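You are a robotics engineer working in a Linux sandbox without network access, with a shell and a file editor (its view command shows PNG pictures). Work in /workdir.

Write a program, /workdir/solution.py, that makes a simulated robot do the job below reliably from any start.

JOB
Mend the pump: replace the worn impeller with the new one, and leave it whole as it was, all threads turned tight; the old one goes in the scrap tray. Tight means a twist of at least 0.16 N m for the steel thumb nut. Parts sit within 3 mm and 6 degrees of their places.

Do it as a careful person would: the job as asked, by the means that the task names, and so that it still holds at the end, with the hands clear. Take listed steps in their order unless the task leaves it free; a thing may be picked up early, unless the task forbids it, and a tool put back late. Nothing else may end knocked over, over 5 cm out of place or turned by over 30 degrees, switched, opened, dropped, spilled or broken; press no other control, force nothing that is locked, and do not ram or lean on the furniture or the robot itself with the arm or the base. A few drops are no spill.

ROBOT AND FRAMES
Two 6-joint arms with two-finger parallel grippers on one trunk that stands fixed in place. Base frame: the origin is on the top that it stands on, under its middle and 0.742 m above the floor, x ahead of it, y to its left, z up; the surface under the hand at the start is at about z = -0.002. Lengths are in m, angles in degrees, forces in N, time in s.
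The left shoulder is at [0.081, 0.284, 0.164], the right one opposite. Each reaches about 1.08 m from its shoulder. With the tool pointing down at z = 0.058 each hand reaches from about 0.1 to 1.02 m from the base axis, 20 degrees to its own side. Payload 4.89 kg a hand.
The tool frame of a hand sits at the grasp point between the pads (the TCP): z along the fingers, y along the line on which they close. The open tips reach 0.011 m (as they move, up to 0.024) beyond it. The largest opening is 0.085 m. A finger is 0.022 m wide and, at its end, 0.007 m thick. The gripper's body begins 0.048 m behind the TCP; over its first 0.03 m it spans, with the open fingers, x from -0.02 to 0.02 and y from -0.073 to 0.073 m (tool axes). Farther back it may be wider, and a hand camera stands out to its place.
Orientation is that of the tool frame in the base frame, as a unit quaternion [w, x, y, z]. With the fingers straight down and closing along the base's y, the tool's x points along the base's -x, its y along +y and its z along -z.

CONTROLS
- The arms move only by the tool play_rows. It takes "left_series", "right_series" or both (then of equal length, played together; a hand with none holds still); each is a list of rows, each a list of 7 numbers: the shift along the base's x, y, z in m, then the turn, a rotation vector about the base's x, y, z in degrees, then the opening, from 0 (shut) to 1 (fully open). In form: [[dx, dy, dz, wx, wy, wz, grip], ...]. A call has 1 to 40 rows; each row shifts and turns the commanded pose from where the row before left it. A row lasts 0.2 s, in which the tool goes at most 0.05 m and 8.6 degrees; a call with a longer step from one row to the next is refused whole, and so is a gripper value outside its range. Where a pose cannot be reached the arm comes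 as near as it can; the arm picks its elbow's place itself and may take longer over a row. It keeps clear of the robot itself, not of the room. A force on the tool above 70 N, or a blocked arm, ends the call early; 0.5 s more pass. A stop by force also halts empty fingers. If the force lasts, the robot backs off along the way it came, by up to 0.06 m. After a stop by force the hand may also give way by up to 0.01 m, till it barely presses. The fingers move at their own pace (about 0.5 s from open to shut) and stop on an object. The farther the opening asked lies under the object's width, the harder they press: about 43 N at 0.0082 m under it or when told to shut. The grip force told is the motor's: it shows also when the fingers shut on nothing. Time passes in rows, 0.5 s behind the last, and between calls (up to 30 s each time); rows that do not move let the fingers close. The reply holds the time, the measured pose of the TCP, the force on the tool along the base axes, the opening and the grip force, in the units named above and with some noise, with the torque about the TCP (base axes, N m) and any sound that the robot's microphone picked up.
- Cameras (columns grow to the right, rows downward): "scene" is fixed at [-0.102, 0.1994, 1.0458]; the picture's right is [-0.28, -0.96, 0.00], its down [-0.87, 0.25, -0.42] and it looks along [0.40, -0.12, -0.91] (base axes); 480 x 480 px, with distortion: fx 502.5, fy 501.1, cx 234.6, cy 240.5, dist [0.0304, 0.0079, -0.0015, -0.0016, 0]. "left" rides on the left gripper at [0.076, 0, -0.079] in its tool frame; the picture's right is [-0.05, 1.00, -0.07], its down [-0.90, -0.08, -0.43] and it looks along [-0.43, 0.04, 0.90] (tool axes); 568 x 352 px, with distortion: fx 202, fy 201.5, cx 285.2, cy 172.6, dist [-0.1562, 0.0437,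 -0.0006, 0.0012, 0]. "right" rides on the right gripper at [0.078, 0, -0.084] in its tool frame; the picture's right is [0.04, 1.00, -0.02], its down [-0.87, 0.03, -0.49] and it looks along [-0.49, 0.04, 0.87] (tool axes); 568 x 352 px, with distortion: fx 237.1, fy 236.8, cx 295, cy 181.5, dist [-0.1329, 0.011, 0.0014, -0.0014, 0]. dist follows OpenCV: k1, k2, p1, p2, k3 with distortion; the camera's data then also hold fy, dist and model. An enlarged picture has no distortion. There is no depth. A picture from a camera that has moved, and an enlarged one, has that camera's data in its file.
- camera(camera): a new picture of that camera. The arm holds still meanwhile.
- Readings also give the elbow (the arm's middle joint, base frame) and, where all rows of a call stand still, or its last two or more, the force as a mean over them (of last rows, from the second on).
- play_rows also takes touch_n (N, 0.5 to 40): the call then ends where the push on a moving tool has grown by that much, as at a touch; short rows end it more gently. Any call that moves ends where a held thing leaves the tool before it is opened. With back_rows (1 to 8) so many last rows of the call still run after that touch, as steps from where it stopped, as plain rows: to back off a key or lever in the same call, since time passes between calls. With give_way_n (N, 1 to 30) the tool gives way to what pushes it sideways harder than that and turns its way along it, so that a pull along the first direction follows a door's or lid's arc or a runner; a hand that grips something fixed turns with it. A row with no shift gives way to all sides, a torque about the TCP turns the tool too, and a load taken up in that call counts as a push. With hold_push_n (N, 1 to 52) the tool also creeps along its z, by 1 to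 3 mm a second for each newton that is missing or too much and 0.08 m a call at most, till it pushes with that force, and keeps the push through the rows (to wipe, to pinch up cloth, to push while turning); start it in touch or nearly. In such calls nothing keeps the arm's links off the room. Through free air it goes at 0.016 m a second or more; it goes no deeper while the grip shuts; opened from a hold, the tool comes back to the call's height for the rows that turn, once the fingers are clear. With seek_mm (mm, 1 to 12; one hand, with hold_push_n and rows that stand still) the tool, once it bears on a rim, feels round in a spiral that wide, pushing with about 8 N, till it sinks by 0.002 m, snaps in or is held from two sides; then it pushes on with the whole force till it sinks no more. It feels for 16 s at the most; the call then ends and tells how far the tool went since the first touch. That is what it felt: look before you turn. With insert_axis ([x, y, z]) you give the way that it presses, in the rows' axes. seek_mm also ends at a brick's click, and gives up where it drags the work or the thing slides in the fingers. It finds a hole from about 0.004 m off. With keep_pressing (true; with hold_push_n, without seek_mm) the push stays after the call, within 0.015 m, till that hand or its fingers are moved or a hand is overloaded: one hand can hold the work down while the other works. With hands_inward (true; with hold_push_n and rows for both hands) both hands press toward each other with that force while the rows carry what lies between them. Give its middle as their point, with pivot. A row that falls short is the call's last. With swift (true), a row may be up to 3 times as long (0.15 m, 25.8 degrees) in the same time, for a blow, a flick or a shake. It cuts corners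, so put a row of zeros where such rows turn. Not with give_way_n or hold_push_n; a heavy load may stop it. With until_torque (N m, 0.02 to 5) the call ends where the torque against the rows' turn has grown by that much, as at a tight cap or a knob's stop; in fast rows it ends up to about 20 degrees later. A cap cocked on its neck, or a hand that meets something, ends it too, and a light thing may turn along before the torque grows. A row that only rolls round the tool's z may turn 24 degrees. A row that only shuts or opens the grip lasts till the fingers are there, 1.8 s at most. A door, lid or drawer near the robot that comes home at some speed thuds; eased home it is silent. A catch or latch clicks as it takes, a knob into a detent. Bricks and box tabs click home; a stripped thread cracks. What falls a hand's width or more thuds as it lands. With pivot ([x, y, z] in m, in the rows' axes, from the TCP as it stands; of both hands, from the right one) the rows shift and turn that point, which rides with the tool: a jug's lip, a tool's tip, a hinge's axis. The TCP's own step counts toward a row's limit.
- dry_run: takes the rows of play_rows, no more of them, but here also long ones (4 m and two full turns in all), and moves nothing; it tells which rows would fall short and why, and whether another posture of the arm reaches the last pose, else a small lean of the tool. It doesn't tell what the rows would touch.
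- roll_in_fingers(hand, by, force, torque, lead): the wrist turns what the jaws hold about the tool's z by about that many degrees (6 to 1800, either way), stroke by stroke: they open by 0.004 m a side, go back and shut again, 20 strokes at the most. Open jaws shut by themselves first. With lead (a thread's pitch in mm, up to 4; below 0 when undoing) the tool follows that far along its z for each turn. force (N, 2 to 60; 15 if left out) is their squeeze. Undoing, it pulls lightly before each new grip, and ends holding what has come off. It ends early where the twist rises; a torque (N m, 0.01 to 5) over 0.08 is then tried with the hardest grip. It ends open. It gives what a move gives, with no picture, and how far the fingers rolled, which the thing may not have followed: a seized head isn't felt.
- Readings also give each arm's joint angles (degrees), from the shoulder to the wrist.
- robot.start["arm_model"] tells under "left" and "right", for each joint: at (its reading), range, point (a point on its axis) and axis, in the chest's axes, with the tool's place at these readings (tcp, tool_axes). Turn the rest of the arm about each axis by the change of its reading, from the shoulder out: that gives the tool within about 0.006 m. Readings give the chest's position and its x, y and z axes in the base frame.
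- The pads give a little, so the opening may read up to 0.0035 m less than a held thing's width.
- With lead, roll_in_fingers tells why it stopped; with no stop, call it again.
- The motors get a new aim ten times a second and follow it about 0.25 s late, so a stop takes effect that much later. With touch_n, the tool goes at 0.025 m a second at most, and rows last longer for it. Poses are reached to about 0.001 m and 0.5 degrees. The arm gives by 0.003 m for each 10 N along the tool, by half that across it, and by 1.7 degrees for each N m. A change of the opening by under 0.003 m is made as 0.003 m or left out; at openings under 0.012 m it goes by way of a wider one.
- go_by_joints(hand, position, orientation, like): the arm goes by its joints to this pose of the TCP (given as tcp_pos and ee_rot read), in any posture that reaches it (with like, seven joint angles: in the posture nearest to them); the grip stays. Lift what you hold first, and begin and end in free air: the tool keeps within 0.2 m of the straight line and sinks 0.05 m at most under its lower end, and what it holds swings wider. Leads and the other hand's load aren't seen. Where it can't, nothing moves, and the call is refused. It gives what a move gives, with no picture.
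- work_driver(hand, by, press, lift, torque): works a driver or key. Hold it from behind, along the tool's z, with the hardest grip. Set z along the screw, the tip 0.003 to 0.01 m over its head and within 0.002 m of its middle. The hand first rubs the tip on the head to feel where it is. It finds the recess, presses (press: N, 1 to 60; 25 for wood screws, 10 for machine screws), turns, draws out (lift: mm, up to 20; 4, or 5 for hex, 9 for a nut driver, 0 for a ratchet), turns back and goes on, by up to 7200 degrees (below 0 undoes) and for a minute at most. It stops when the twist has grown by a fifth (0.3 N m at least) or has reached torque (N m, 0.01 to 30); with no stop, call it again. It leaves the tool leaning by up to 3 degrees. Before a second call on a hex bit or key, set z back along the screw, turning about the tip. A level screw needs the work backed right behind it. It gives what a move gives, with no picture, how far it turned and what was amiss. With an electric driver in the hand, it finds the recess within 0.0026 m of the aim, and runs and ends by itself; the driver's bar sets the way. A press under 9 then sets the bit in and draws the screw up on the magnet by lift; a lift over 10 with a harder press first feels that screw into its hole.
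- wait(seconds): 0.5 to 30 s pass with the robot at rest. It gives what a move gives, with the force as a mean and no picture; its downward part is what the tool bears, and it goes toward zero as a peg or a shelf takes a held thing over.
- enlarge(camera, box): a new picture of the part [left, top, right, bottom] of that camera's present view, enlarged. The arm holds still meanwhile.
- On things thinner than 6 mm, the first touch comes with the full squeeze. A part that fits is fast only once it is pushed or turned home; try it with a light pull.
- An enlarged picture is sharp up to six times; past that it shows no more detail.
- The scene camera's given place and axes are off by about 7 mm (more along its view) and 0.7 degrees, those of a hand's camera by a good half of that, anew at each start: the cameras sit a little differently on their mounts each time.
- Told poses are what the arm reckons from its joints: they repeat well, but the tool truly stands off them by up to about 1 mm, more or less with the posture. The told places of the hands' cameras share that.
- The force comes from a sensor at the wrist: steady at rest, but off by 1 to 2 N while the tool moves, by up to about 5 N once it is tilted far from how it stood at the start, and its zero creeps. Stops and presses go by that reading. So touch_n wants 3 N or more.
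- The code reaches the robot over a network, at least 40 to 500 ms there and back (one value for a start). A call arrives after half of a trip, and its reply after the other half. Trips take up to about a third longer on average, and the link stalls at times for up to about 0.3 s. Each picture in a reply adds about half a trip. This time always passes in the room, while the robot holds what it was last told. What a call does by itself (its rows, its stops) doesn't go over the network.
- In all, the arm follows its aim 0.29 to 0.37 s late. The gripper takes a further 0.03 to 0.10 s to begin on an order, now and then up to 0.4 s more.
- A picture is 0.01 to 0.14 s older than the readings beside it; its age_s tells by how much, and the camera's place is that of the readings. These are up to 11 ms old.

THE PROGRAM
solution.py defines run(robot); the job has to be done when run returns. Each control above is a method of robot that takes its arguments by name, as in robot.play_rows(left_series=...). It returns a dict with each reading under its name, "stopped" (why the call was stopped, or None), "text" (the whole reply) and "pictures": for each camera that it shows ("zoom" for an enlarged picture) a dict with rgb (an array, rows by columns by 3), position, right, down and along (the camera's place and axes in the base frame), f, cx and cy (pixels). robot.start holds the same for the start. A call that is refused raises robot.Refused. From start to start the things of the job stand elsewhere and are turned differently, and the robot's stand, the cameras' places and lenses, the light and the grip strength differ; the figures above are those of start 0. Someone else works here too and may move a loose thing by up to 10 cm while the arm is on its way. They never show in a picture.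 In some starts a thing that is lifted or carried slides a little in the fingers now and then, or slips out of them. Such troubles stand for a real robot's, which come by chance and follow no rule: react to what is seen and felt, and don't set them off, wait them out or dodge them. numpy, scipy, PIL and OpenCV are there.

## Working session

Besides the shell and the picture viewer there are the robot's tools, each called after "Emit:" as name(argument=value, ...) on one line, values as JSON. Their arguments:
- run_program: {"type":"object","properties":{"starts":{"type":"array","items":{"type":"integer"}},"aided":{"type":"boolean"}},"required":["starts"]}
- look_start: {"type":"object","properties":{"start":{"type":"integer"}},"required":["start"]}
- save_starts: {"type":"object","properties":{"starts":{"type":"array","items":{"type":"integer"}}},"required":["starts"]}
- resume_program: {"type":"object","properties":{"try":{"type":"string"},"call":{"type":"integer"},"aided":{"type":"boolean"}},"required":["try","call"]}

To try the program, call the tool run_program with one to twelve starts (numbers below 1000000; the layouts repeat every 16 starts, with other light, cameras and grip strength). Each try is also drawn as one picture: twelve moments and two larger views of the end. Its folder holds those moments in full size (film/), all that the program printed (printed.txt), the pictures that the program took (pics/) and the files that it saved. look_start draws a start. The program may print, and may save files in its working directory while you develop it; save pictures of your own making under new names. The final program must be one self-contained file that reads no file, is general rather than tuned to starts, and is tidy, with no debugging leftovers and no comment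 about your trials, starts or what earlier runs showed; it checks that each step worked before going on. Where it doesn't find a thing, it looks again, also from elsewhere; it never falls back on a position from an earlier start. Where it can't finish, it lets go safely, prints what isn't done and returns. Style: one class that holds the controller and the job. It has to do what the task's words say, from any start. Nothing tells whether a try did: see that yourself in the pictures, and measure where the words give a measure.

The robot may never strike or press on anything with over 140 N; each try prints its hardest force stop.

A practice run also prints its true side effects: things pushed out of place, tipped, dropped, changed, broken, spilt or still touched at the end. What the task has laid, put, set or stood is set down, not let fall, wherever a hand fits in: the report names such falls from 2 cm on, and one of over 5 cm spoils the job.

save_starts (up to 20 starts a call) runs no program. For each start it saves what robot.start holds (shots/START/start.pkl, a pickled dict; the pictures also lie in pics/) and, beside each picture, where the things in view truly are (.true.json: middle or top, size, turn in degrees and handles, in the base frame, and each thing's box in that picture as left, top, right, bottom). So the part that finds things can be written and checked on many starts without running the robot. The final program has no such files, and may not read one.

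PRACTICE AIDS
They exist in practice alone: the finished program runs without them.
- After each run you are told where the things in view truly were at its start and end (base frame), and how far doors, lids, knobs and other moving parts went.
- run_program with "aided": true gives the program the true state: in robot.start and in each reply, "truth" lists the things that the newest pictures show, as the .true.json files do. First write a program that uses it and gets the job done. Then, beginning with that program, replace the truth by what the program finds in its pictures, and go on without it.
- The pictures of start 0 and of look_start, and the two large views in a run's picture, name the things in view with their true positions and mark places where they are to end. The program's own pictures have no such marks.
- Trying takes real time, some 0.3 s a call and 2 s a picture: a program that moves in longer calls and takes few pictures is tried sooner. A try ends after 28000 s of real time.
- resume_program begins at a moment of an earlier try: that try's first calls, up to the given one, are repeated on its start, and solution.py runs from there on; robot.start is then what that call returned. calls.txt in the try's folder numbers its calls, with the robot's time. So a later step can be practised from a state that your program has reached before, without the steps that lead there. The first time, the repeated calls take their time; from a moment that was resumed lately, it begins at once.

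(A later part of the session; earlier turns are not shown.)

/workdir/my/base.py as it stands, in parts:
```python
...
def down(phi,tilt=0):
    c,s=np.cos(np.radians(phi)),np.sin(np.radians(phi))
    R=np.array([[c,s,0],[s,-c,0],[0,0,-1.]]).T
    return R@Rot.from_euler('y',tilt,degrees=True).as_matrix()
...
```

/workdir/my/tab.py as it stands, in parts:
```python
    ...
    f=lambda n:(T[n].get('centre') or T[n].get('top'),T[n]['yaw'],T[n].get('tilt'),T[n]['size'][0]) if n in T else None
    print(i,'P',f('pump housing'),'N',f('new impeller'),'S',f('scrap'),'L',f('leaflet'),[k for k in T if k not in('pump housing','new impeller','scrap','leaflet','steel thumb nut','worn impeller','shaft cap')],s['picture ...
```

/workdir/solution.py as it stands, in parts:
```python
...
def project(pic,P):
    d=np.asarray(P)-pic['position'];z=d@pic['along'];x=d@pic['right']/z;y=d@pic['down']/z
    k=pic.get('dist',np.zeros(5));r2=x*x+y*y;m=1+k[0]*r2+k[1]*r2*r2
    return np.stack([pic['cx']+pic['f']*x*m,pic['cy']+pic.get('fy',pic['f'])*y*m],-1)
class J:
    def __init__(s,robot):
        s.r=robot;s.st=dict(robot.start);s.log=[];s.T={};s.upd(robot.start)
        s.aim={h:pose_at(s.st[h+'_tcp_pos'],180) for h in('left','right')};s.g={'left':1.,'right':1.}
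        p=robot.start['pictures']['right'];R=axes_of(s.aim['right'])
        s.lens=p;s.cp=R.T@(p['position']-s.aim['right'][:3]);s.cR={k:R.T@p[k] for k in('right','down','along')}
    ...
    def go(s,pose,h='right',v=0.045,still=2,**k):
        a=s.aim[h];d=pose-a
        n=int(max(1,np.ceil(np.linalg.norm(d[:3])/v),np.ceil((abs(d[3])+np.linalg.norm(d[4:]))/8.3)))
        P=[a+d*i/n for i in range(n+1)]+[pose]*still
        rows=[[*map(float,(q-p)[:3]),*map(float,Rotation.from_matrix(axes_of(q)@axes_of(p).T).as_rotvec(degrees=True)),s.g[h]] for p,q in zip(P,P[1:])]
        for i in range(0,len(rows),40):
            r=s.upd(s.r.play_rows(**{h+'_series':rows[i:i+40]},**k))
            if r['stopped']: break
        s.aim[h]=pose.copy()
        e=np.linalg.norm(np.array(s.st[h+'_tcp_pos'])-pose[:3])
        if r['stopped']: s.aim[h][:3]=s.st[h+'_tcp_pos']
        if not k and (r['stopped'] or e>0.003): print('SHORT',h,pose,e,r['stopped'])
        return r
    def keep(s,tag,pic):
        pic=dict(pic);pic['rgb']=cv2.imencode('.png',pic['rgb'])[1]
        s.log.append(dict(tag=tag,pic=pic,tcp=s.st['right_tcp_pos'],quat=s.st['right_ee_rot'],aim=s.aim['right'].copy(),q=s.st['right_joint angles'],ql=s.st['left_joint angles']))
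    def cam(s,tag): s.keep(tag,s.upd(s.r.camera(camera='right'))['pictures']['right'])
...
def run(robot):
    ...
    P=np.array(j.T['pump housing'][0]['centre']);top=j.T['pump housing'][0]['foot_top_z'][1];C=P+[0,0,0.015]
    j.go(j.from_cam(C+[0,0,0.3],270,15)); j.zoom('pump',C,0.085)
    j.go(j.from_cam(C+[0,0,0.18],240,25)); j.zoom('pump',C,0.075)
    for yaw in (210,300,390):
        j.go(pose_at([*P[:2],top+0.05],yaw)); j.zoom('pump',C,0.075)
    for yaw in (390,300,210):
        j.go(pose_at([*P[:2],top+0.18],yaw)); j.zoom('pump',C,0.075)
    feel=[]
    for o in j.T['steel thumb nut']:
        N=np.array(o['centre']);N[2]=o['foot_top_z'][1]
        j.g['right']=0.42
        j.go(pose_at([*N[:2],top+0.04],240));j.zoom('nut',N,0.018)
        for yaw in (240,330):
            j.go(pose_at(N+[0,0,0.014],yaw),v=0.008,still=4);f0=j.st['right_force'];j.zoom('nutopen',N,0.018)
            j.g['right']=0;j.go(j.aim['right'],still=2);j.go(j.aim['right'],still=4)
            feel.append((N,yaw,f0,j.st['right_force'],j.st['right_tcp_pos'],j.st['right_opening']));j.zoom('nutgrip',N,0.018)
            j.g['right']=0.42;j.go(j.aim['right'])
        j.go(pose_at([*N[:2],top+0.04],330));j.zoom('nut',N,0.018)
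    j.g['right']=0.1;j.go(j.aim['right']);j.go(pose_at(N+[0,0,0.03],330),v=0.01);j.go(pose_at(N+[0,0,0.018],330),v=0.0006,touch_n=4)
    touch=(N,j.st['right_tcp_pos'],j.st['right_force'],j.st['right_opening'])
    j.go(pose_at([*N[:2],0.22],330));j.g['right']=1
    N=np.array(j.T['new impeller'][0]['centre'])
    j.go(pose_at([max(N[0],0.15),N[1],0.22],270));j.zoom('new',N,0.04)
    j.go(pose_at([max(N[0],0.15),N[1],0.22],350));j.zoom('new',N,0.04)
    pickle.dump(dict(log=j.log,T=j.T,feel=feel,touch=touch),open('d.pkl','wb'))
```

View /workdir/my/m.png

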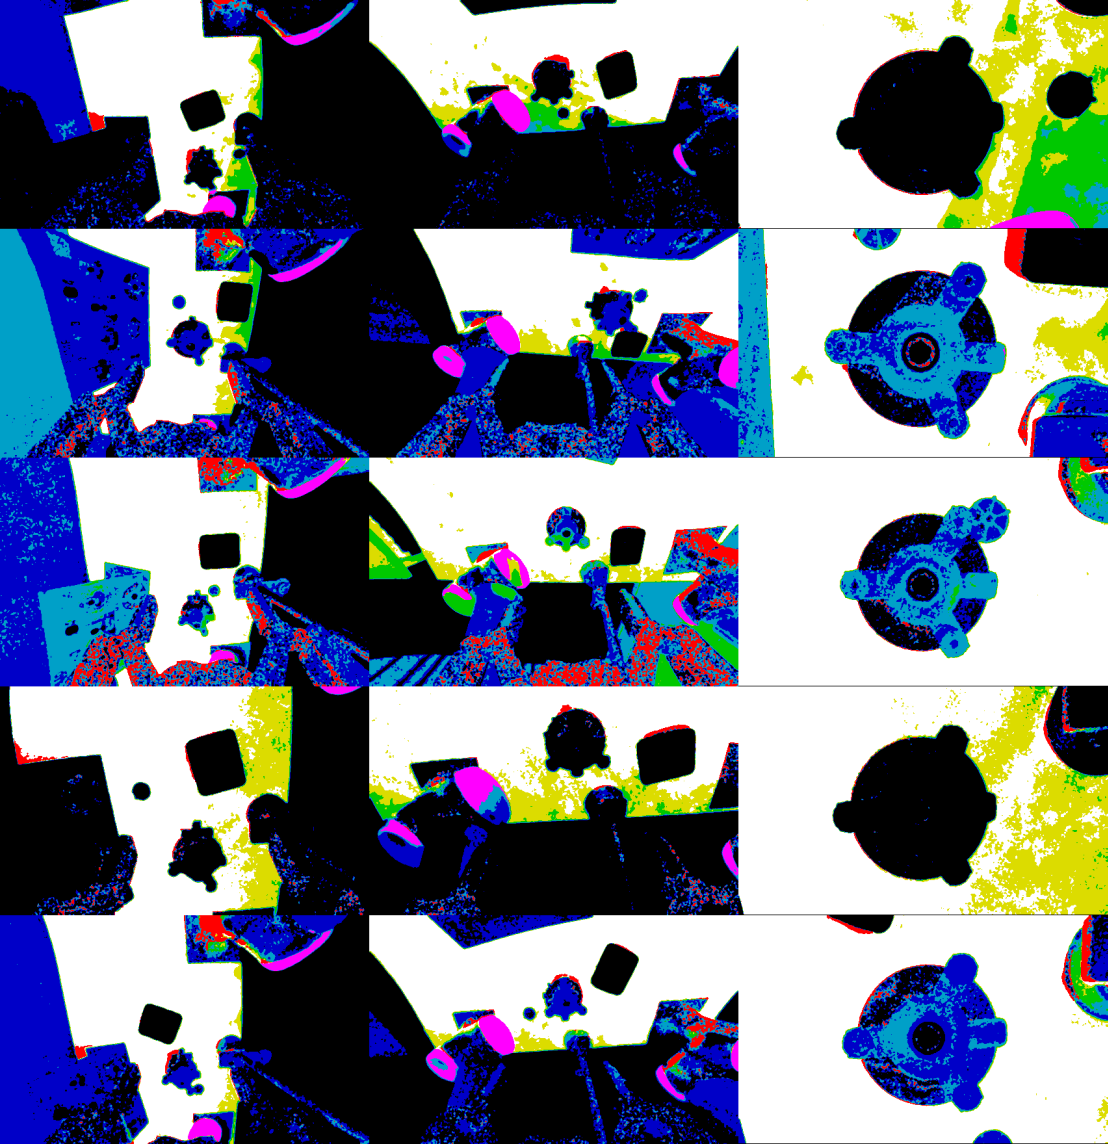

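```bash
cd /workdir/my && cat > sol.py <<'E'
"""Mends the drain pump: strips it, swaps the impeller and builds it up again.

A pose is [x, y, z, yaw, lean x, lean y]: the TCP in m, the bearing of the tool's x axis (the
camera's side) and a level rotation vector that leans the tool out of the vertical, in degrees.
The sizes of the pump's parts are nominal, and are scaled by the measured circle of its studs.
"""
from types import SimpleNamespace

import cv2
import numpy as np
from scipy import ndimage, optimize
from scipy.spatial.transform import Rotation

UP = np.array([0.0, 0.0, 1.0])
SIDE = {"left": 1, "right": -1}
WIDEST = 0.085

STUD_CIRCLE = 0.055
STUD_TOP = 0.1275
SHAFT_TOP = 0.099
EAR_DEPTH = 0.0298
EAR_HOLE = [(0.0033, 0, 0)]
VANE_DEPTH = 0.002
THREAD_PITCH_MM = 0.8
THREAD_LENGTH = 0.0043
TIGHT_NM = 0.24
TRAY_HALF = np.array([0.065, 0.055])
TRAY_RIM = 0.03
TRAY_FLOOR = 0.004

# radius and height: outline; width: where it is gripped; depth: of the fingertips under its top;
# seat: its top over the bench when fitted; flats: angle between two ways to grip it;
# rings: edges of its top face as (radius, side on which the face ends, number of knurls).
SHAPES = {
    "nut": dict(radius=0.012, height=0.0138, width=0.0228, depth=0.0113, seat=0.1275, flats=20,
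                rings=[(0.00405, -1, 0), (0.011, 1, 18)]),
    "housing": dict(radius=0.068, height=0.074, width=0.0306, depth=0.024, seat=0.1435, flats=120,
                    rings=[(0.012, 0, 0)]),
    "cap": dict(radius=0.008, height=0.0138, width=0.0155, depth=0.012, seat=0.1045, flats=30,
                rings=[(0.0077, 1, 0)]),
    "impeller": dict(radius=0.0225, height=0.016, width=0.0442, depth=0.0138, seat=0.0905, flats=60,
                     rings=[(0.0033, 0, 0), (0.00675, 0, 0)]),
}

CELL = 0.003
CELLS = np.stack(np.meshgrid(np.arange(-0.15, 0.7, CELL), np.arange(-0.66, 0.66, CELL), indexing="ij"), -1)

# Where the camera stands and what it looks at in a survey; y counts toward the hand's own side.
SURVEY = [((0.34, 0.33), (0.30, 0.42)), ((0.30, 0.27), (0.22, 0.25)), ((0.17, 0.17), (0.20, 0.15)),
          ((0.32, 0.10), (0.25, 0.02)), ((0.17, 0.00), (0.20, -0.08)), ((0.32, -0.05), (0.25, -0.16)),
          ((0.20, -0.07), (0.22, -0.32))]


# ---------------------------------------------------------------- geometry

def bearing(angle):
    """Level unit vectors at the given angles."""
    angle = np.radians(angle)
    return np.stack([np.cos(angle), np.sin(angle), 0 * angle], -1)


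def angle_of(vector):
    return np.degrees(np.arctan2(vector[1], vector[0]))


def wrap(angle, period=360):
    return (angle + period / 2) % period - period / 2


def apart(a, b):
    """Level distance between points."""
    return np.linalg.norm(np.asarray(a)[..., :2] - np.asarray(b)[..., :2], axis=-1)


def pose_at(point, yaw, nod=0.0):
    """A pose whose fingers swing toward the camera's side by nod."""
    return np.array([*point, yaw, *(nod * bearing(yaw - 90)[:2])], float)


def shifted(pose, shift):
    return pose + np.r_[shift, 0, 0, 0]


def at_height(place, z):
    return np.r_[place[:2], z, place[3:]]


def axes_of(pose):
    upright = np.column_stack([bearing(pose[3]), bearing(pose[3] - 90), -UP])
    return Rotation.from_rotvec([pose[4], pose[5], 0], degrees=True).as_matrix() @ upright


def tip_reach(opening):
    """How far the fingertips stand beyond the TCP."""
    return np.sqrt(0.057 ** 2 - (opening / 2 - 0.0062) ** 2) - 0.033


def hand_points(pose, opening):
    """Points on the underside of the gripper and its camera."""
    inner = opening / 2
    # x from, x to, |y| from, |y| to, distance back from the fingertips
    slabs = [(-0.011, 0.011, inner, inner + 0.008, 0.0), (-0.011, 0.011, inner, inner + 0.014, 0.018),
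             (-0.014, 0.014, inner, inner + 0.034, 0.036), (-0.02, 0.02, 0, inner + 0.04, 0.045),
             (-0.02, 0.02, 0, 0.073, 0.068), (-0.033, 0.033, 0, 0.04, 0.088),
             (-0.052, 0.056, 0, 0.04, 0.108), (0.056, 0.108, 0, 0.024, 0.088)]
    points = [(x, side * y, tip_reach(opening) - back)
              for x0, x1, y0, y1, back in slabs for side in (-1, 1)
              for x in np.linspace(x0, x1, 2 + int((x1 - x0) / 0.01))
              for y in np.linspace(y0, y1, 2 + int((y1 - y0) / 0.01))]
    return pose[:3] + np.array(points) @ axes_of(pose).T


def cells_at(z):
    return np.dstack([CELLS, np.full(CELLS.shape[:2], z)])


def read_map(chart, points):
    index = np.round((np.asarray(points)[..., :2] - CELLS[0, 0]) / CELL).astype(int)
    index = np.clip(index, 0, np.array(chart.shape) - 1)
    return chart[index[..., 0], index[..., 1]]


def disc(radius):
    return cv2.getStructuringElement(cv2.MORPH_ELLIPSE, (2 * int(round(radius)) + 1,) * 2)


def outside_tray(points, centre, yaw):
    """How far points lie outside the tray's outline; below zero inside it."""
    offset = np.asarray(points)[..., :2] - centre[:2]
    return (np.abs(offset @ bearing(np.array([yaw, yaw + 90]))[:, :2].T) - TRAY_HALF).max(-1)


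def meeting_point(rays):
    """The point nearest to rays given as (eye, point on the ray)."""
    left, right = np.zeros((3, 3)), np.zeros(3)
    for eye, point in rays:
        way = point - eye
        across = (np.eye(3) - np.outer(way, way) / (way @ way)) / (way @ way)
        left, right = left + across, right + across @ eye
    return np.linalg.solve(left, right)


# ---------------------------------------------------------------- pictures

def camera_axes(picture):
    return np.column_stack([picture["right"], picture["down"], picture["along"]])


def seen_from(picture, position, axes):
    return dict(picture, position=position, right=axes[:, 0], down=axes[:, 1], along=axes[:, 2])


def in_frame(picture, origin, axes):
    """The picture with its camera's place given in another frame."""
    return seen_from(picture, axes.T @ (picture["position"] - origin), axes.T @ camera_axes(picture))


def remounted(picture, error):
    """The picture with its camera shifted and turned, in its own axes, by a mounting error."""
    axes = camera_axes(picture)
    return seen_from(picture, picture["position"] + axes @ error[:3],
                     axes @ Rotation.from_rotvec(error[3:]).as_matrix())


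def project(picture, points):
    """Pixels of points; those that the lens cannot show land far outside the picture."""
    local = (np.asarray(points, float) - picture["position"]) @ camera_axes(picture)
    depth = np.maximum(local[..., 2], 1e-6)
    x, y = local[..., 0] / depth, local[..., 1] / depth
    k1, k2, p1, p2, k3 = picture.get("dist", np.zeros(5))
    r2 = np.minimum(x * x + y * y, 1.7)
    gain = 1 + r2 * (k1 + r2 * (k2 + r2 * k3))
    x, y = np.clip(x, -9, 9), np.clip(y, -9, 9)
    u = x * gain + 2 * p1 * x * y + p2 * (r2 + 2 * x * x)
    v = y * gain + 2 * p2 * x * y + p1 * (r2 + 2 * y * y)
    return np.stack([picture["cx"] + picture["f"] * u, picture["cy"] + picture.get("fy", picture["f"]) * v], -1)


def sample(image, picture, points, border=cv2.BORDER_CONSTANT):
    pixels = project(picture, points).astype(np.float32)
    return cv2.remap(np.float32(image), pixels[..., 0], pixels[..., 1], cv2.INTER_LINEAR, borderMode=border)


def in_view(picture, points, margin=0):
    pixels = project(picture, points)
    return ((pixels >= margin) & (pixels <= np.array(picture["rgb"].shape[1::-1]) - 1 - margin)).all(-1)


def pixel_size(picture, point):
    return float((point - picture["position"]) @ picture["along"] / picture["f"])


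def level_grid(centre, half, step):
    ticks = np.arange(-np.ceil(half / step), np.ceil(half / step) + 1) * step
    x, y = np.meshgrid(ticks, ticks, indexing="ij")
    return np.dstack([x, y, 0 * x]) + centre


def correlate(image, kernel):
    return cv2.filter2D(np.float32(image), -1, np.float32(kernel), borderType=cv2.BORDER_CONSTANT)


def log_colours(picture):
    return np.log(cv2.GaussianBlur(np.float32(picture["rgb"]), (0, 0), 1.2) + 6)


def tones(picture, blur):
    return cv2.GaussianBlur(np.sqrt(np.float32(picture["rgb"]) + 8), (0, 0), blur)


def redness(picture):
    colours = log_colours(picture)
    return np.clip(1.5 * (colours[..., 0] - colours[..., 1] - 0.3), 0, 1)


def bench_masks(pictures):
    """For each picture, the pixels that show the bare green bench."""
    green = np.float32([-0.7, 1, -0.3])
    middle = level_grid([0.24, 0, 0], 0.45, 0.008)[40:-40]
    tints = []
    for picture in pictures:
        colours = log_colours(picture)
        probes = sample(colours, picture, middle)[in_view(picture, middle)]
        order = np.argsort(probes @ green)
        tints.append(colours - np.median(probes[order[int(0.6 * len(order)):]], 0))
    greys = np.concatenate([tint[tint[..., 1] > -0.3] @ green for tint in tints])
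    grey = np.median(np.append(greys[(greys < -0.11) & (greys > -0.4)], -0.2))
    masks = []
    for tint in tints:
        paleness = tint @ green / grey
        possible = (tint[..., 1] > -1.3) & (tint[..., 1] - tint[..., 2] > -0.25)
        smooth = ndimage.gaussian_gradient_magnitude(tint[..., 1], 1) < 0.025
        sure = ndimage.binary_opening(possible & (paleness < 0.45), iterations=2)
        likely = ndimage.binary_opening(possible & smooth & (paleness < 0.7), iterations=2)
        masks.append(ndimage.binary_propagation(sure, mask=sure | likely))
    return masks


def find_tray(pictures, z):
    """Score, middle and yaw of the red tray whose rim is at height z."""
    cells = cells_at(z)
    count = sum(in_view(picture, cells) for picture in pictures)
    red = sum(sample(redness(picture), picture, cells) for picture in pictures) / np.maximum(count, 1)
    patch = level_grid(np.zeros(3), 0.11, CELL)
    best = (-1.0, None, 0)
    for yaw in range(0, 180, 5):
        outside = outside_tray(patch, np.zeros(2), yaw)
        inner, outer = (outside < 0) & (outside > -0.025), (outside > 0) & (outside < 0.015)
        score = correlate(red, inner / inner.sum() - outer / outer.sum())
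        at = np.unravel_index(score.argmax(), score.shape)
        if score[at] > best[0]:
            best = (score[at], cells[at], yaw)
    return best


def edge_field(picture, centre, half, step):
    """Edges on a level patch, as complex numbers of at most unit size at twice the gradient's angle."""
    grid = level_grid(centre, half, step)
    image = tones(picture, max(0.7, 0.6 * step / pixel_size(picture, centre)))
    patch = sample(image, picture, grid, cv2.BORDER_REPLICATE)
    doubled = (((cv2.Scharr(patch, -1, 0, 1) + 1j * cv2.Scharr(patch, -1, 1, 0)) / 32) ** 2).mean(2)
    return grid, doubled / (np.abs(doubled) + 0.15 ** 2)


def ring_score(field, radius):
    """For each place of an edge field, how much of a circle is seen around it."""
    ticks = np.arange(-int(radius + 4), int(radius + 4) + 1.0)
    offset = ticks[:, None] + 1j * ticks
    weight = np.exp(-0.5 * ((np.abs(offset) - radius) / 0.8) ** 2)
    kernel = weight / weight.sum() * np.exp(2j * np.angle(offset))
    return correlate(field.real, kernel.real) + correlate(field.imag, kernel.imag)


def rings_score(field, radii):
    scores = [ring_score(field, radius) for radius in radii]
    return (np.mean(scores, 0) + np.min(scores, 0)) / 2


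def find_face(picture, guess, rings, scale, reach, spread=0.04):
    """Finds a level face with the given rings within reach of a guess, at the height of the guess."""
    radii = scale * np.array([ring[0] for ring in rings])
    step = max(min(radii.min() / 14, 0.0003), 0.8 * pixel_size(picture, guess))
    grid, field = edge_field(picture, guess, reach + 1.3 * radii.max(), step)
    best = (-1.0, guess, 1.0)
    for size in 1 + np.linspace(-spread, spread, 1 + 2 * int(np.ceil(spread * radii.max() / step))):
        score = np.where(apart(grid, guess) <= reach, rings_score(field, radii * size / step), -1)
        at = np.unravel_index(score.argmax(), score.shape)
        if score[at] > best[0]:
            best = (score[at], grid[at], size)
    centre, fitted, fit = fit_face(picture, best[1], rings, radii * best[2])
    return SimpleNamespace(score=best[0], fit=fit, centre=centre, size=fitted.sum() / radii.sum(),
                           ray=(picture["position"], centre))


def fit_face(picture, centre, rings, radii):
    """Fits rings to the edges near them; gives their middle, their radii and the share that fits."""
    pixel = pixel_size(picture, centre)
    image = tones(picture, 0.7)
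    angles = np.arange(0.0, 360.0, 2.0)
    outward = bearing(angles)
    for band in (0.0006 + 1.5 * pixel, 0.0004 + pixel):
        terms, offsets = [], []
        for k, (_, side, knurls) in enumerate(rings):
            along = (side or 1) * np.arange(-band - pixel, band + pixel, pixel / 4)
            points = centre + outward[:, None] * (radii[k] + along)[:, None]
            profile = sample(image, picture, points, cv2.BORDER_REPLICATE)
            slope = ndimage.gaussian_filter1d(profile, 2, axis=1, order=1, mode="nearest")
            slope = 4 * np.sqrt((slope ** 2).mean(2))
            floor = np.maximum(0.1, (0.2 if side else 0.95) * slope[:, 1:-1].max(1, keepdims=True))
            peak = (slope[:, 1:-1] >= slope[:, :-2]) & (slope[:, 1:-1] > slope[:, 2:]) & (slope[:, 1:-1] > floor)
            term = np.zeros((len(angles), 2 + 3 * len(rings)))
            term[:, :2], term[:, 2 + 3 * k] = outward[:, :2], 1
            if knurls:
                term[:, 3 + 3 * k:5 + 3 * k] = bearing(knurls * angles)[:, :2]
            terms.append(term[peak.any(1)])
            offsets.append(along[1:-1][peak.argmax(1)][peak.any(1)])
        terms, offsets = np.vstack(terms), np.concatenate(offsets)
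        weight = np.ones(len(offsets))
        for width in (band, band / 2, 1.5 * pixel, pixel, pixel):
            weighted = terms.T * weight ** 2
            change = np.linalg.solve(weighted @ terms + 0.5 * np.eye(len(weighted)), weighted @ offsets)
            weight = np.clip(1 - ((offsets - terms @ change) / max(width, 0.0002)) ** 2, 0, 1)
        centre, radii = centre + np.r_[change[:2], 0], radii + change[2::3]
    return centre, radii, weight.sum() / len(angles) / len(rings)


def read_field(field, offsets):
    """Values of a square patch at offsets from its middle, in cells."""
    index = np.moveaxis(offsets[..., :2], -1, 0) + (len(field) - 1) / 2
    return ndimage.map_coordinates(field, index, order=1)


def find_vanes(picture, top, scale):
    """Score and bearing of the six vanes of an impeller."""
    step = max(0.0002, 0.8 * pixel_size(picture, top))
    _, field = edge_field(picture, top - UP * VANE_DEPTH * scale, 0.025 * scale, step)
    angles = np.arange(0.0, 360.0, 0.5)
    spokes = bearing(angles) * np.linspace(0.009, 0.021, 25)[:, None, None]
    flanks = [read_field(field, (spokes + side * 0.001 * bearing(angles + 90)) * scale / step) for side in (-1, 1)]
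    score = -(np.mean(flanks, (0, 1)) * np.exp(-2j * np.radians(angles))).real.reshape(6, -1).mean(0)
    return score.max(), angles[score.argmax()]


def find_ears(picture, top, scale):
    """Score of the three holes of a loose housing, and the bearing of the one opposite its outlet."""
    step = max(0.0003, 0.8 * pixel_size(picture, top))
    _, field = edge_field(picture, top - UP * EAR_DEPTH * scale, 0.063 * scale, step)
    holes = ndimage.maximum_filter(ring_score(field, EAR_HOLE[0][0] * scale / step), int(0.003 / step) | 1)
    angles = np.arange(0.0, 360.0, 0.25)
    score = read_field(holes, bearing(angles) * STUD_CIRCLE * scale / step).reshape(3, -1).mean(0)
    score = ndimage.gaussian_filter1d(score, 4, mode="wrap")
    return score.max(), ear_opposite_outlet(picture, top, scale, angles[score.argmax()])


def ear_opposite_outlet(picture, top, scale, ear):
    colours = log_colours(picture)
    deck = top + scale * (0.025 * bearing(np.arange(0, 360, 10.0)) - UP * EAR_DEPTH)
    plastic = np.median(sample(colours, picture, deck[None])[0], 0)
    ears = ear + np.array([0, 120, 240])
    pipes = top - scale * (bearing(ears)[:, None] * np.linspace(0.046, 0.058, 12)[:, None] + UP * 0.043)
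    unlike = np.median(sample(colours, picture, pipes), 1) - plastic
    return wrap(ears[(np.abs(unlike[:, 1]) + 4 * np.abs(unlike[:, 0] - unlike[:, 1])).argmin()])


def find_nuts(picture, guess):
    """Score and rough places of three nuts that stand evenly round a middle near the guess."""
    step = max(0.0005, 0.8 * pixel_size(picture, guess))
    grid, field = edge_field(picture, guess, 0.1, step)
    middles = level_grid(np.zeros(3), 0.021, 0.0015).reshape(-1, 1, 1, 3)
    spokes = STUD_CIRCLE * bearing(np.arange(0, 360, 1.5).reshape(3, -1))
    best = (-1.0, None)
    for size in np.arange(0.82, 1.25, 0.025):
        nuts = rings_score(field, [ring[0] * size / step for ring in SHAPES["nut"]["rings"]])
        places = middles + spokes * size
        score = read_field(ndimage.maximum_filter(nuts, 3), places / step).mean(1)
        middle, turn = np.unravel_index(score.argmax(), score.shape)
        if score.max() > best[0]:
            best = (score.max(), guess + places[middle, :, turn])
    return best


def fit_mount(sightings, places):
    """The camera's mounting error and the places that best explain (index, picture, point) sightings."""
    index = np.array([sighting[0] for sighting in sightings])
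    eyes = np.array([picture["position"] for _, picture, _ in sightings])
    axes = np.array([camera_axes(picture) for _, picture, _ in sightings])
    local = np.array([sighting[2] for sighting in sightings])

    def misfit(x):
        ways = np.einsum("nij,nj->ni", axes, Rotation.from_rotvec(x[3:6]).apply(local))
        offsets = x[6:].reshape(-1, 3)[index] - eyes - axes @ x[:3]
        misses = (ways * offsets[:, 2:] / ways[:, 2:] - offsets)[:, :2]
        return np.r_[misses.ravel() / 1e-4, x[:3] / 0.005, x[3:6] / 0.01, (x[6:] - places.ravel()) / 0.03]

    result = optimize.least_squares(misfit, np.r_[np.zeros(6), places.ravel()], loss="soft_l1", x_scale=1e-3)
    return result.x[:6], result.x[6:].reshape(-1, 3), np.median(np.abs(result.fun[:2 * len(index)])) * 1e-4


class PumpRepair:
    """The controller and the job.

    A LookupError means that a thing is not where it was thought to be, so that the step can be
    tried anew; a RuntimeError ends the job.
    """

    def __init__(self, robot):
        self.robot = robot
        self.readings = dict(robot.start)
        self.hand = "right"
        self.aim = {hand: self.pose(hand) for hand in SIDE}
        self.jaws = {hand: WIDEST for hand in SIDE}
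        self.base = {hand: np.array(robot.start["arm_model"][hand]["point"][0]) for hand in SIDE}
        self.lens = {hand: in_frame(robot.start["pictures"][hand], self.aim[hand][:3], axes_of(self.aim[hand]))
                     for hand in SIDE}
        self.mount_error = {hand: np.zeros(6) for hand in SIDE}
        self.idle_force = np.zeros(3)
        self.views = []
        self.terrain = np.full(CELLS.shape[:2], 0.3, np.float32)
        self.bare = np.zeros(CELLS.shape[:2], bool)
        self.bench, self.scale = 0.0, 1.0
        self.axis, self.studs, self.pump_yaw, self.tray = None, None, 0.0, None
        self.parts = []
        self.held = None

    # ------------------------------------------------------------ moving

    def call(self, control, **arguments):
        reply = getattr(self.robot, control)(**arguments)
        self.readings.update(reply)
        return reply

    def pose(self, hand=None):
        hand = hand or self.hand
        axes = Rotation.from_quat(np.roll(self.readings[hand + "_ee_rot"], -1)).as_matrix()
        lean = Rotation.align_vectors([axes[:, 2]], [-UP])[0]
        joints = self.readings[hand + "_joint angles"]
        wound = 180 + SIDE[hand] * (joints[6] - joints[0])
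        yaw = wound + wrap(angle_of(lean.inv().apply(axes[:, 0])) - wound)
        return np.r_[self.readings[hand + "_tcp_pos"], yaw, lean.as_rotvec(degrees=True)[:2]]

    def opening(self):
        return self.readings[self.hand + "_opening"]

    def force(self):
        return np.array(self.readings[self.hand + "_force"]) - self.idle_force

    def outward(self, turn):
        """The yaw that has the camera turned by so much from the trunk toward the hand's own side."""
        return 180.0 - SIDE[self.hand] * turn

    def rows(self, path):
        grip = float(np.clip(self.jaws[self.hand] / WIDEST, 0, 1))
        return [[*(b - a)[:3].tolist(),
                 *Rotation.from_matrix(axes_of(b) @ axes_of(a).T).as_rotvec(degrees=True).tolist(), grip]
                for a, b in zip(path, path[1:])]

    def path(self, poses, step, turn):
        path = [self.aim[self.hand]]
        for pose in poses:
            change = pose - path[-1]
            count = max(1, np.linalg.norm(change[:3]) / step, (abs(change[3]) + np.linalg.norm(change[4:])) / turn)
            path += list(np.linspace(path[-1], pose, int(np.ceil(count)) + 1)[1:])
        return path

    def play(self, *poses, step=0.045, still=0, **options):
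        """Plays a path through the poses; gives the reason if it was stopped."""
        path = self.path(poses, step, 8.3)
        rows = self.rows(path + path[-1:] * still)
        for first in range(0, len(rows), 40):
            stopped = self.call("play_rows", **{self.hand + "_series": rows[first:first + 40]}, **options)["stopped"]
            if stopped:
                break
        self.aim[self.hand] = self.pose() if stopped or "hold_push_n" in options else path[-1]
        self.check_hold(stopped)
        return stopped

    def check_hold(self, stopped):
        part = self.held
        if part and ("left the tool" in (stopped or "") or self.opening() < part.pinch - 0.004):
            self.held, part.place = None, "lost"
            part.top = self.pose()[:3]
            raise LookupError(f"the {part.name} slipped out of the fingers")

    def move(self, *poses, step=0.045, still=0):
        """Goes through free air, and makes sure that it arrives."""
        for _ in range(3):
            stopped = self.play(*poses, step=step, still=still)
            if stopped:
                raise RuntimeError(f"the arm was stopped on its way ({stopped})")
            error = self.pose() - poses[-1]
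            if np.linalg.norm(error[:3]) < 0.0018 and np.linalg.norm(error[3:]) < 1.2:
                return
            self.aim[self.hand], poses = self.pose(), poses[-1:]
        raise RuntimeError("the arm cannot reach a pose that the job needs")

    def settle(self, pose, step=0.01):
        """Goes to a pose and works the joints' slack out of its level position."""
        self.move(pose, step=step)
        for _ in range(8):
            error = pose - self.pose()
            if np.linalg.norm(error[:2]) < 0.00022 and abs(error[3]) < 0.4:
                break
            self.play(self.aim[self.hand] + error * [0.9, 0.9, 0, 0.6, 0, 0])
        self.aim[self.hand] = np.r_[self.aim[self.hand][:3], self.aim[self.hand][3:]]
        self.play(still=3)
        self.idle_force = np.array(self.readings[self.hand + "_force"])

    def grip(self, opening):
        self.jaws[self.hand] = opening
        self.play(still=2)

    def lower(self, z, touch, step=0.001):
        """Sinks toward a height till the push has grown by touch; tells whether it did."""
        return bool(self.play(at_height(self.aim[self.hand], z), step=step, touch_n=touch))

    def relax(self):
        """Gives way to what pushes the tool."""
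        for _ in range(4):
            self.play(still=3)
            if np.linalg.norm(self.force()) < 3:
                break
            self.play(shifted(self.aim[self.hand], self.force() * [0.00012, 0.00012, 0.00027]), step=0.003)
        self.aim[self.hand] = self.pose()

    def reaches(self, *poses):
        try:
            reply = self.robot.dry_run(**{self.hand + "_series": self.rows(self.path(poses, 0.15, 45))})
        except self.robot.Refused:
            return False
        return "fall short" not in reply["text"]

    def stand_back(self):
        """Takes the hand up and over to its own side."""
        home = pose_at([0.44, SIDE[self.hand] * 0.3, 0.46], 180)
        self.move(at_height(self.aim[self.hand], home[2]), home)

    # ------------------------------------------------------------ what is in the way

    def height(self, nominal):
        return self.bench + nominal * self.scale

    def obstacles(self, margin, skip=None):
        """Heights of everything on the bench, widened by a margin; -1 where it is bare."""
        heights = self.terrain.copy()

        def add(mask, z):
            heights[mask] = np.maximum(heights[mask], z)

        add(apart(CELLS, [0, 0]) < 0.055, 0.1)
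        add((np.abs(CELLS[..., 1]) < 0.028) & (CELLS[..., 0] < 0.055), 0.16)
        if self.axis is not None:
            add(apart(CELLS, self.axis) < 0.085 * self.scale, -0.5)
            add(apart(CELLS, self.axis) < 0.068 * self.scale, self.height(0.072))
            for stud in self.studs:
                add(apart(CELLS, stud) < 0.007 * self.scale, self.height(STUD_TOP))
        if self.tray:
            outside = outside_tray(CELLS, *self.tray)
            add(outside < 0, -0.5)
            add((outside < 0) & (outside > -0.006), self.bench + TRAY_RIM)
        for part in self.parts:
            if part is not skip and part.place in ("pump", "bench"):
                if part.kind == "housing":
                    add(apart(CELLS, part.top) < part.radius, part.top[2] - EAR_DEPTH * self.scale)
                add(apart(CELLS, part.top) < part.width / 2 + CELL / 2, part.top[2])
        return cv2.dilate(heights, disc(margin / CELL))

    def clearance(self, heights, pose, opening):
        points = hand_points(pose, opening)
        return (points[:, 2] - read_map(heights, points)).min()

    def route(self, goal):
        """Poses that lead up, over everything on the way, and down to the goal."""
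        start, heights = self.aim[self.hand], self.obstacles(0.015)
        z = max(start[2], goal[2])
        for pose in np.linspace(start, goal, 16):
            z = max(z, pose[2] + 0.012 - self.clearance(heights, pose, self.opening()))
            if self.held:
                rim = self.held.radius * bearing(np.arange(0, 360, 30.0)) * np.linspace(0, 1, 4)[:, None, None]
                z = max(z, read_map(heights, pose[:3] + rim).max() + self.held.height - self.held.offset[2] + 0.02)
        return at_height(start, z), at_height(goal, z), goal

    def travel(self, goal, still=0):
        self.move(*self.route(goal), still=still)

    # ------------------------------------------------------------ looking

    def snap(self, centre, half):
        """An enlarged picture of a level square, as the robot reckons that its camera stands."""
        pose, lens = self.pose(), self.lens[self.hand]
        outline = centre + bearing(np.arange(0, 360, 22.5)) * np.r_[np.broadcast_to(half, 2), 0]
        pixels = project(remounted(lens, self.mount_error[self.hand]), (outline - pose[:3]) @ axes_of(pose))
        size = np.array(lens["rgb"].shape[1::-1])
        low = np.clip(pixels.min(0), 0, size - 56)
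        high = np.clip(pixels.max(0), 56, size)
        grow = np.maximum(56 - (high - low), 0) / 2
        box = np.r_[np.maximum(low - grow, 0), np.minimum(high + grow, size)]
        return self.robot.enlarge(camera=self.hand, box=[int(edge) for edge in box])["pictures"]["zoom"]

    def look(self, centre, half):
        return remounted(self.snap(centre, half), self.mount_error[self.hand])

    def eye_pose(self, eye, yaw, nod):
        pose = pose_at(eye, yaw, nod)
        return shifted(pose, -axes_of(pose) @ self.lens[self.hand]["position"])

    def survey(self, nudge=0.0):
        """Looks over the whole bench, and maps where it is bare."""
        pictures = []
        for (x, y), (target_x, target_y) in SURVEY:
            nod = 13 + np.degrees(np.arctan2(target_y - y, 0.48))
            pose = self.eye_pose([x + nudge, SIDE[self.hand] * y, 0.48], self.outward(90), nod)
            self.move(at_height(self.aim[self.hand], max(pose[2], self.aim[self.hand][2])), pose, still=2)
            pictures.append(self.snap(np.array([target_x, SIDE[self.hand] * target_y, 0]), (0.32, 0.15)))
        self.views = [(self.hand, *view) for view in zip(pictures, bench_masks(pictures))]
        self.map_bench()

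    def pictures(self):
        return [remounted(picture, self.mount_error[hand]) for hand, picture, _ in self.views]

    def empty_at(self, z):
        """Cells through which, at that height, the bare bench was seen."""
        cells = cells_at(z)
        return np.any([sample(view[2], picture, cells) > 0.5 for view, picture in zip(self.views, self.pictures())], 0)

    def map_bench(self):
        """Finds the tray, and takes what else is large for a board that leans away from the robot."""
        score, *tray = find_tray(self.pictures(), self.bench + TRAY_RIM - 0.005)
        self.tray = tray if score > 0.35 else None
        self.bare = self.empty_at(self.bench)
        unknown = ~self.bare & (CELLS[..., 0] > 0.17)
        if self.axis is not None:
            unknown &= apart(CELLS, self.axis) > 0.09
        if self.tray:
            unknown &= outside_tray(CELLS, *self.tray) > 0.008
        large = cv2.morphologyEx(np.uint8(unknown), cv2.MORPH_OPEN, np.ones((1, 51), np.uint8))
        large = (cv2.dilate(large, disc(0.04 / CELL)) > 0) & unknown
        rise = ndimage.maximum_filter1d(np.cumsum(large, 0), 41, axis=1) * CELL * 1.7
        self.terrain = np.float32(np.where(large, np.minimum(rise, 0.3), -1))

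    def vantages(self, point, yaw, skip=None):
        """Moves the camera to one place after another from which it has a free view of a point."""
        heights, eyes = self.obstacles(0.006, skip), []
        z = max(point[2] + 0.17, self.height(0.26))
        for offset, nod in ((0.078, 0), (0.0, 15), (0.14, 0)):
            for turn in (90, -90, 0, 45, -45, 135, -135):
                eye = at_height(point + offset * bearing(yaw + turn), z)
                ray = np.linspace(point + UP * 0.004, eye, 60)
                pose = self.eye_pose(eye, yaw + turn, nod)
                if (abs(pose[3] - self.outward(110)) <= 125 and all(apart(eye, other) > 0.07 for other in eyes)
                        and (read_map(heights, ray) < ray[:, 2]).all()
                        and self.clearance(heights, pose, self.opening()) > 0.005 and self.reaches(*self.route(pose))):
                    eyes.append(eye)
                    self.travel(pose, still=2)
                    yield

    def face_of(self, part, guess, reach):
        """Takes a picture of a part that stands upright; gives its top face, or None."""
        picture = self.look(guess, part.radius + reach)
        face = find_face(picture, guess, part.rings, self.scale, reach)
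        face.picture = picture
        good = face.score > 0.4 and face.fit > 0.4 and abs(face.size - 1) < 0.06
        if good and part.kind == "impeller":
            good = find_vanes(picture, face.centre, self.scale)[0] > 0.35
        return face if good else None

    def sight(self, part, reach=0.012):
        """Measures from two sides where an upright part stands; tells whether it is there."""
        faces, misses, guess = [], 0, part.top
        for _ in self.vantages(part.top, self.outward(60), part):
            face = self.face_of(part, guess, 0.006 if faces else reach)
            if face:
                faces.append(face)
                guess = face.centre
            misses += not face
            if len(faces) == 2 or misses == 3:
                break
        if len(faces) < 2:
            return False
        part.rays = [face.ray for face in faces]
        top = meeting_point(part.rays)
        if abs(top[2] - part.top[2]) > 0.006:
            return False
        part.top = top
        finder = {"impeller": find_vanes, "housing": find_ears}.get(part.kind)
        if finder:
            part.yaw = max(finder(face.picture, top, self.scale) for face in faces)[1]
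        return True

    def strays(self, part):
        """Places of things on the bench that are not accounted for, the likeliest for the part first."""
        solid = ~self.empty_at(self.bench + 0.004)
        solid &= apart(CELLS, self.axis) > 0.066 * self.scale
        if self.tray:
            solid &= outside_tray(CELLS, *self.tray) > 0.004
        for other in self.parts:
            if other is not part and other.place == "bench":
                solid &= apart(CELLS, other.top) > other.radius + 0.004
        radius = 0.035 if part.kind == "housing" else part.radius
        distance = apart(level_grid(np.zeros(3), radius + 0.02, CELL), [0, 0])
        inner, outer = distance < radius, (distance > radius + 0.005) & (distance < radius + 0.015)
        score = correlate(solid, inner / inner.sum() - outer / outer.sum())
        for _ in range(4):
            at = np.unravel_index(score.argmax(), score.shape)
            if score[at] < 0.4:
                return
            score[apart(CELLS, CELLS[at]) < radius + 0.01] = -1
            yield np.r_[CELLS[at], self.bench + part.height]

    def find(self, part):
        """Finds a loose part where it was last seen, or else anywhere on the bench."""
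        if part.place == "bench" and self.sight(part):
            return
        for nudge in ((None,) if part.place == "unseen" else ()) + (0.0, 0.04):
            part.place = "lost"
            if nudge is not None:
                self.survey(nudge)
            for part.top in self.strays(part):
                if self.sight(part, 0.016):
                    part.place = "bench"
                    return
        raise RuntimeError(f"the {part.name} cannot be found")

    # ------------------------------------------------------------ measuring the pump

    def find_pump(self):
        """Rough places of the tops of the pump's three nuts."""
        distance = apart(level_grid(np.zeros(3), 0.11, CELL), [0, 0])
        inner, outer = distance < 0.06, (distance > 0.085) & (distance < 0.105)
        for nudge in (0.0, 0.04):
            self.survey(nudge)
            score = correlate(~self.empty_at(0.065), inner / inner.sum() - outer / outer.sum())
            score[CELLS[..., 0] < 0.09] = -1
            if self.tray:
                score[outside_tray(CELLS, *self.tray) < 0.02] = -1
            for _ in range(3):
                peak = CELLS[np.unravel_index(score.argmax(), score.shape)]
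                near = apart(CELLS, peak) < 0.06
                guess = np.r_[CELLS[near & (score > score.max() - 0.03)].mean(0), STUD_TOP]
                score[near] = -1
                pose = self.eye_pose(at_height(guess + 0.03 * bearing(self.outward(90)), 0.46), self.outward(90), 15)
                if self.reaches(pose):
                    self.move(pose, still=2)
                    quality, nuts = find_nuts(self.snap(guess, 0.09), guess)
                    if quality > 0.35:
                        return nuts
        raise RuntimeError("the pump cannot be found")

    def sweep(self):
        """The yaws between which the wrist rolls a nut, with the camera turned away from the trunk."""
        return sorted([self.outward(48), self.outward(205)])

    def choose_hand(self, nuts):
        """Keeps this hand if it can turn all three nuts; else changes to the other one."""
        low, high = self.sweep()
        for nut in nuts:
            place = nut + 0.012 * bearing(angle_of(nut - nuts.mean(0)))
            if not self.reaches(pose_at(at_height(place, 0.3), low), pose_at(place, low), pose_at(place, high)):
                if SIDE[self.hand] * nuts[:, 1].mean() < 0:
                    self.change_hand()
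                return

    def change_hand(self):
        self.stand_back()
        self.hand = "left" if self.hand == "right" else "right"

    def calibrate(self, nuts):
        """Views the nuts from all round, which tells both their places and how the camera is mounted."""
        sightings, overhead = [], None
        # the TCP's shift ahead and toward its own side, its height, the camera's turn and the nod
        for ahead, aside, z, turn, nod in ((0, -0.04, 0.33, 90, 15), (0, 0, 0.31, 200, 0), (0, 0.05, 0.2, 195, 0),
                                           (0.05, 0, 0.2, 120, 0), (0, 0.04, 0.2, 90, -10),
                                           (0.03, -0.02, 0.21, 70, 25), (0.03, 0.04, 0.2, 30, 0)):
            middle = nuts.mean(0)
            pose = pose_at([middle[0] + ahead, middle[1] + SIDE[self.hand] * aside, z], self.outward(turn), nod)
            if not self.reaches(pose):
                continue
            self.move(pose, still=3)
            scale = apart(nuts, middle).mean() / STUD_CIRCLE
            reach = 0.016 if len(sightings) < 9 else 0.006
            for index, nut in enumerate(nuts):
                raw = self.snap(nut, 0.012 + reach)
                picture = remounted(raw, self.mount_error[self.hand])
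                face = find_face(picture, nut, SHAPES["nut"]["rings"], scale, reach, 0.08)
                if face.score > 0.4 and face.fit > 0.45:
                    sightings.append((index, raw, (face.centre - picture["position"]) @ camera_axes(picture)))
            overhead = overhead or self.snap(middle, 0.08)
            if sightings:
                self.mount_error[self.hand], nuts, miss = fit_mount(sightings, nuts)
        if len(sightings) < 12 or miss > 0.0003:
            raise RuntimeError("the pump cannot be measured well enough")
        return nuts, remounted(overhead, self.mount_error[self.hand])

    def measure_pump(self):
        nuts = self.find_pump()
        self.choose_hand(nuts)
        self.grip(0.06)
        self.studs, overhead = self.calibrate(nuts)
        self.axis = self.studs.mean(0)
        self.scale = apart(self.studs, self.axis).mean() / STUD_CIRCLE
        inlet = self.add_part("housing", "housing", "pump")
        inlet.top = at_height(self.axis, self.studs[:, 2].min() + inlet.seat - STUD_TOP * self.scale)
        self.bench = inlet.top[2] - inlet.seat
        self.map_bench()
        if not self.sight(inlet):
            raise RuntimeError("the pump's inlet cannot be seen")
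        self.bench = inlet.top[2] - inlet.seat
        ears = [angle_of(stud - self.axis) for stud in self.studs]
        ear = ears[0] + np.mean(wrap(np.array(ears) - ears[0], 120))
        self.pump_yaw = inlet.yaw = ear_opposite_outlet(overhead, inlet.top, self.scale, ear)
        return inlet

    def add_part(self, name, kind, place):
        shape = SHAPES[kind]
        part = SimpleNamespace(name=name, kind=kind, place=place, flats=shape["flats"], rings=shape["rings"],
                               yaw=self.pump_yaw, rays=[], offset=None, pinch=0.0,
                               **{key: shape[key] * self.scale for key in ("radius", "height", "width", "depth", "seat")})
        part.top = at_height(self.axis, self.bench + part.seat)
        self.parts.append(part)
        return part

    # ------------------------------------------------------------ taking and setting down

    def grip_yaws(self, part, yaw=None):
        """The yaws at which the pads meet the part squarely, the handiest first."""
        first = (part.yaw if yaw is None else yaw) + (90 if part.kind == "impeller" else 0)
        handy = self.outward(70)
        yaws = handy + wrap(first - handy, part.flats) + part.flats * np.arange(-9, 10)
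        return sorted(yaws[np.abs(yaws - self.outward(80)) <= 140], key=lambda yaw: abs(yaw - handy))

    def grip_pose(self, part, yaw):
        return pose_at(part.top + UP * (tip_reach(part.width) - part.depth), yaw)

    def reach_round(self, part, pose, gap):
        """Brings the open fingers down on both sides of a part."""
        above = shifted(pose, UP * (part.depth + 0.008))
        self.jaws[self.hand] = part.width + 2 * gap
        self.travel(above)
        if self.lower(pose[2] + 0.001, 6, step=0.003):
            self.move(above)
            raise LookupError(f"something is in the fingers' way at the {part.name}")
        self.settle(pose)

    def close_on(self, part):
        self.grip(0)
        if abs(self.opening() - part.width) > 0.003:
            self.grip(part.width + 0.012)
            raise LookupError(f"the fingers did not close on the {part.name}")
        self.now_holding(part)

    def now_holding(self, part):
        pose = self.pose()
        self.held, part.place, part.pinch = part, "hand", self.opening()
        part.offset = Rotation.from_euler("z", -pose[3], degrees=True).apply(part.top - pose[:3])
        part.twist = part.yaw - pose[3]

    def holding_pose(self, top, yaw):
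        """The pose that brings the held part's top to a place."""
        return pose_at(top - Rotation.from_euler("z", yaw, degrees=True).apply(self.held.offset), yaw)

    def held_top(self):
        pose = self.pose()
        return pose[:3] + Rotation.from_euler("z", pose[3], degrees=True).apply(self.held.offset)

    def let_go(self, place):
        part = self.held
        part.top, part.yaw, part.place = self.held_top(), self.pose()[3] + part.twist, place
        self.held = None
        self.grip(part.width + 0.01)
        self.move(shifted(self.pose(), UP * (part.depth + 0.015)), step=0.012)

    def pick_up(self, part):
        """Takes a loose part from the bench."""
        self.find(part)
        gap = 0.006
        for margin in (0.015, 0.006, 0.003):
            heights = self.obstacles(margin, part)
            poses = [self.grip_pose(part, yaw) for yaw in self.grip_yaws(part)]
            pose = next((pose for pose in poses if self.clearance(heights, pose, part.width + 2 * gap) > 0.003
                         and self.reaches(*self.route(pose))), None)
            if pose is not None:
                break
        else:
            raise RuntimeError(f"the {part.name} is out of reach")
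        self.reach_round(part, pose, gap)
        face = self.face_of(part, part.top, 0.004)
        if not face or apart(face.centre, part.top) > 0.002:
            raise LookupError(f"the {part.name} has been moved")
        part.top = meeting_point(part.rays + [face.ray])
        self.close_on(part)
        self.check_grip(part)
        self.move(shifted(self.aim[self.hand], UP * 0.02), step=0.008)

    def check_grip(self, part):
        self.play(still=1)
        self.face_of(part, self.held_top(), 0.006)

    def free_spots(self, part):
        """Bare places that leave room for a part and for the hand round it, the nearest first."""
        free = self.bare & (self.obstacles(0, part) == -1)
        room = ndimage.distance_transform_edt(free) * CELL
        tall = ndimage.distance_transform_edt(self.obstacles(0, part) < self.bench + 0.035) * CELL
        other = self.base["left" if self.hand == "right" else "right"]
        handy = ((apart(CELLS, self.base[self.hand]) > 0.27) & (apart(CELLS, other) > 0.32)
                 & (CELLS[..., 0] > 0.12) & (np.abs(CELLS[..., 1]) < 0.36))
        for slack in (0.04, 0.028, 0.018):
            roomy = handy & (room > part.radius + slack) & (tall > 0.03 + slack)
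            cost = np.where(roomy, apart(CELLS, self.axis) + 0.3 * apart(CELLS, self.base[self.hand]), np.inf)
            for _ in range(6):
                at = np.unravel_index(cost.argmin(), cost.shape)
                if np.isinf(cost[at]):
                    break
                cost[apart(CELLS, CELLS[at]) < 0.03] = np.inf
                yield np.r_[CELLS[at], self.bench + part.height]

    def set_down(self, pose):
        """Lowers the held part till it stands; tells whether that was at the height expected."""
        self.travel(shifted(pose, UP * 0.035))
        touched = self.lower(pose[2] + 0.007, 5, step=0.003) or self.lower(pose[2] - 0.006, 4)
        return touched and self.pose()[2] < pose[2] + 0.009

    def put_aside(self):
        part = self.held
        heights = self.obstacles(0.012)
        for spot in self.free_spots(part):
            pose = self.holding_pose(spot, self.grip_yaws(part, -part.twist + self.pose()[3] * 0 + part.twist + part.yaw)[0])
            if self.clearance(heights, pose, part.width + 0.012) > 0.005 and self.reaches(*self.route(pose)):
                if self.set_down(pose):
                    return self.let_go("bench")
        raise RuntimeError(f"there is no room to set the {part.name} down")

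    def scrap(self):
        """Sets the held impeller down in the tray."""
        part = self.held
        if not self.tray:
            self.survey(0.04)
        if not self.tray:
            raise RuntimeError("the scrap tray cannot be found")
        centre, yaw = self.tray
        heights = self.obstacles(0.006)
        for shift in sorted(level_grid(np.zeros(3), 0.02, 0.02).reshape(-1, 3), key=np.linalg.norm):
            top = at_height(centre + shift, self.bench + TRAY_FLOOR + part.height)
            for turn in sorted(range(0, 211, 30), key=lambda turn: abs(turn - 70)):
                pose = self.holding_pose(top, self.outward(turn))
                if self.clearance(heights, pose, part.width + 0.01) > 0.002 and self.reaches(*self.route(pose)):
                    if self.set_down(pose):
                        return self.let_go("tray")
        raise RuntimeError("the scrap tray is out of reach")

    # ------------------------------------------------------------ taking the pump apart

    def roll(self, way, force, torque):
        reply = self.call("roll_in_fingers", hand=self.hand, by=way * 1800, force=force, torque=torque,
                          lead=way * THREAD_PITCH_MM)
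        self.aim[self.hand], self.jaws[self.hand] = self.pose(), self.opening()
        return reply["stopped"] or ""

    def unscrew(self, nut):
        pose = self.grip_pose(nut, self.sweep()[0])
        self.reach_round(nut, pose, 0.005)
        for _ in range(7):
            if "come off" in self.roll(-1, 30, 0.8):
                self.jaws[self.hand] = 0
                nut.top = nut.top + self.pose()[:3] - pose[:3]
                self.now_holding(nut)
                self.play(shifted(self.aim[self.hand], UP * 0.02), step=0.003)
                self.check_grip(nut)
                return
            self.settle(at_height(pose, min(self.pose()[2], pose[2] + THREAD_LENGTH)))
        raise RuntimeError(f"the {nut.name} does not come off")

    def pull_off(self, part):
        """Grips a part of the pump and draws it straight up off its shaft or studs."""
        if part.kind == "impeller":
            scores = [find_vanes(self.look(part.top, part.radius + 0.003), part.top, self.scale)
                      for _, _ in zip(range(2), self.vantages(part.top, self.outward(60), part))]
            part.yaw = max(scores)[1]
        part.top = at_height(self.axis, part.top[2])
        heights = self.obstacles(0.003, part)
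        poses = [self.grip_pose(part, yaw) for yaw in self.grip_yaws(part)]
        pose = max(poses, key=lambda pose: min(self.clearance(heights, pose, part.width + 0.01), 0.004))
        self.reach_round(part, pose, 0.005)
        self.close_on(part)
        self.check_grip(part)
        if self.play(shifted(self.aim[self.hand], UP * 0.04), step=0.002):
            self.relax()
            self.let_go("pump")
            raise LookupError(f"the {part.name} does not come off")
        self.check_grip(part)

    # ------------------------------------------------------------ building it up

    def slip_over(self, part, place, tip, yaw, push):
        """Guides the held part over the tip of its shaft or studs, and pushes it down."""
        entry = self.holding_pose(at_height(place, tip), yaw)
        self.travel(shifted(entry, UP * 0.015))
        self.check_grip(part)
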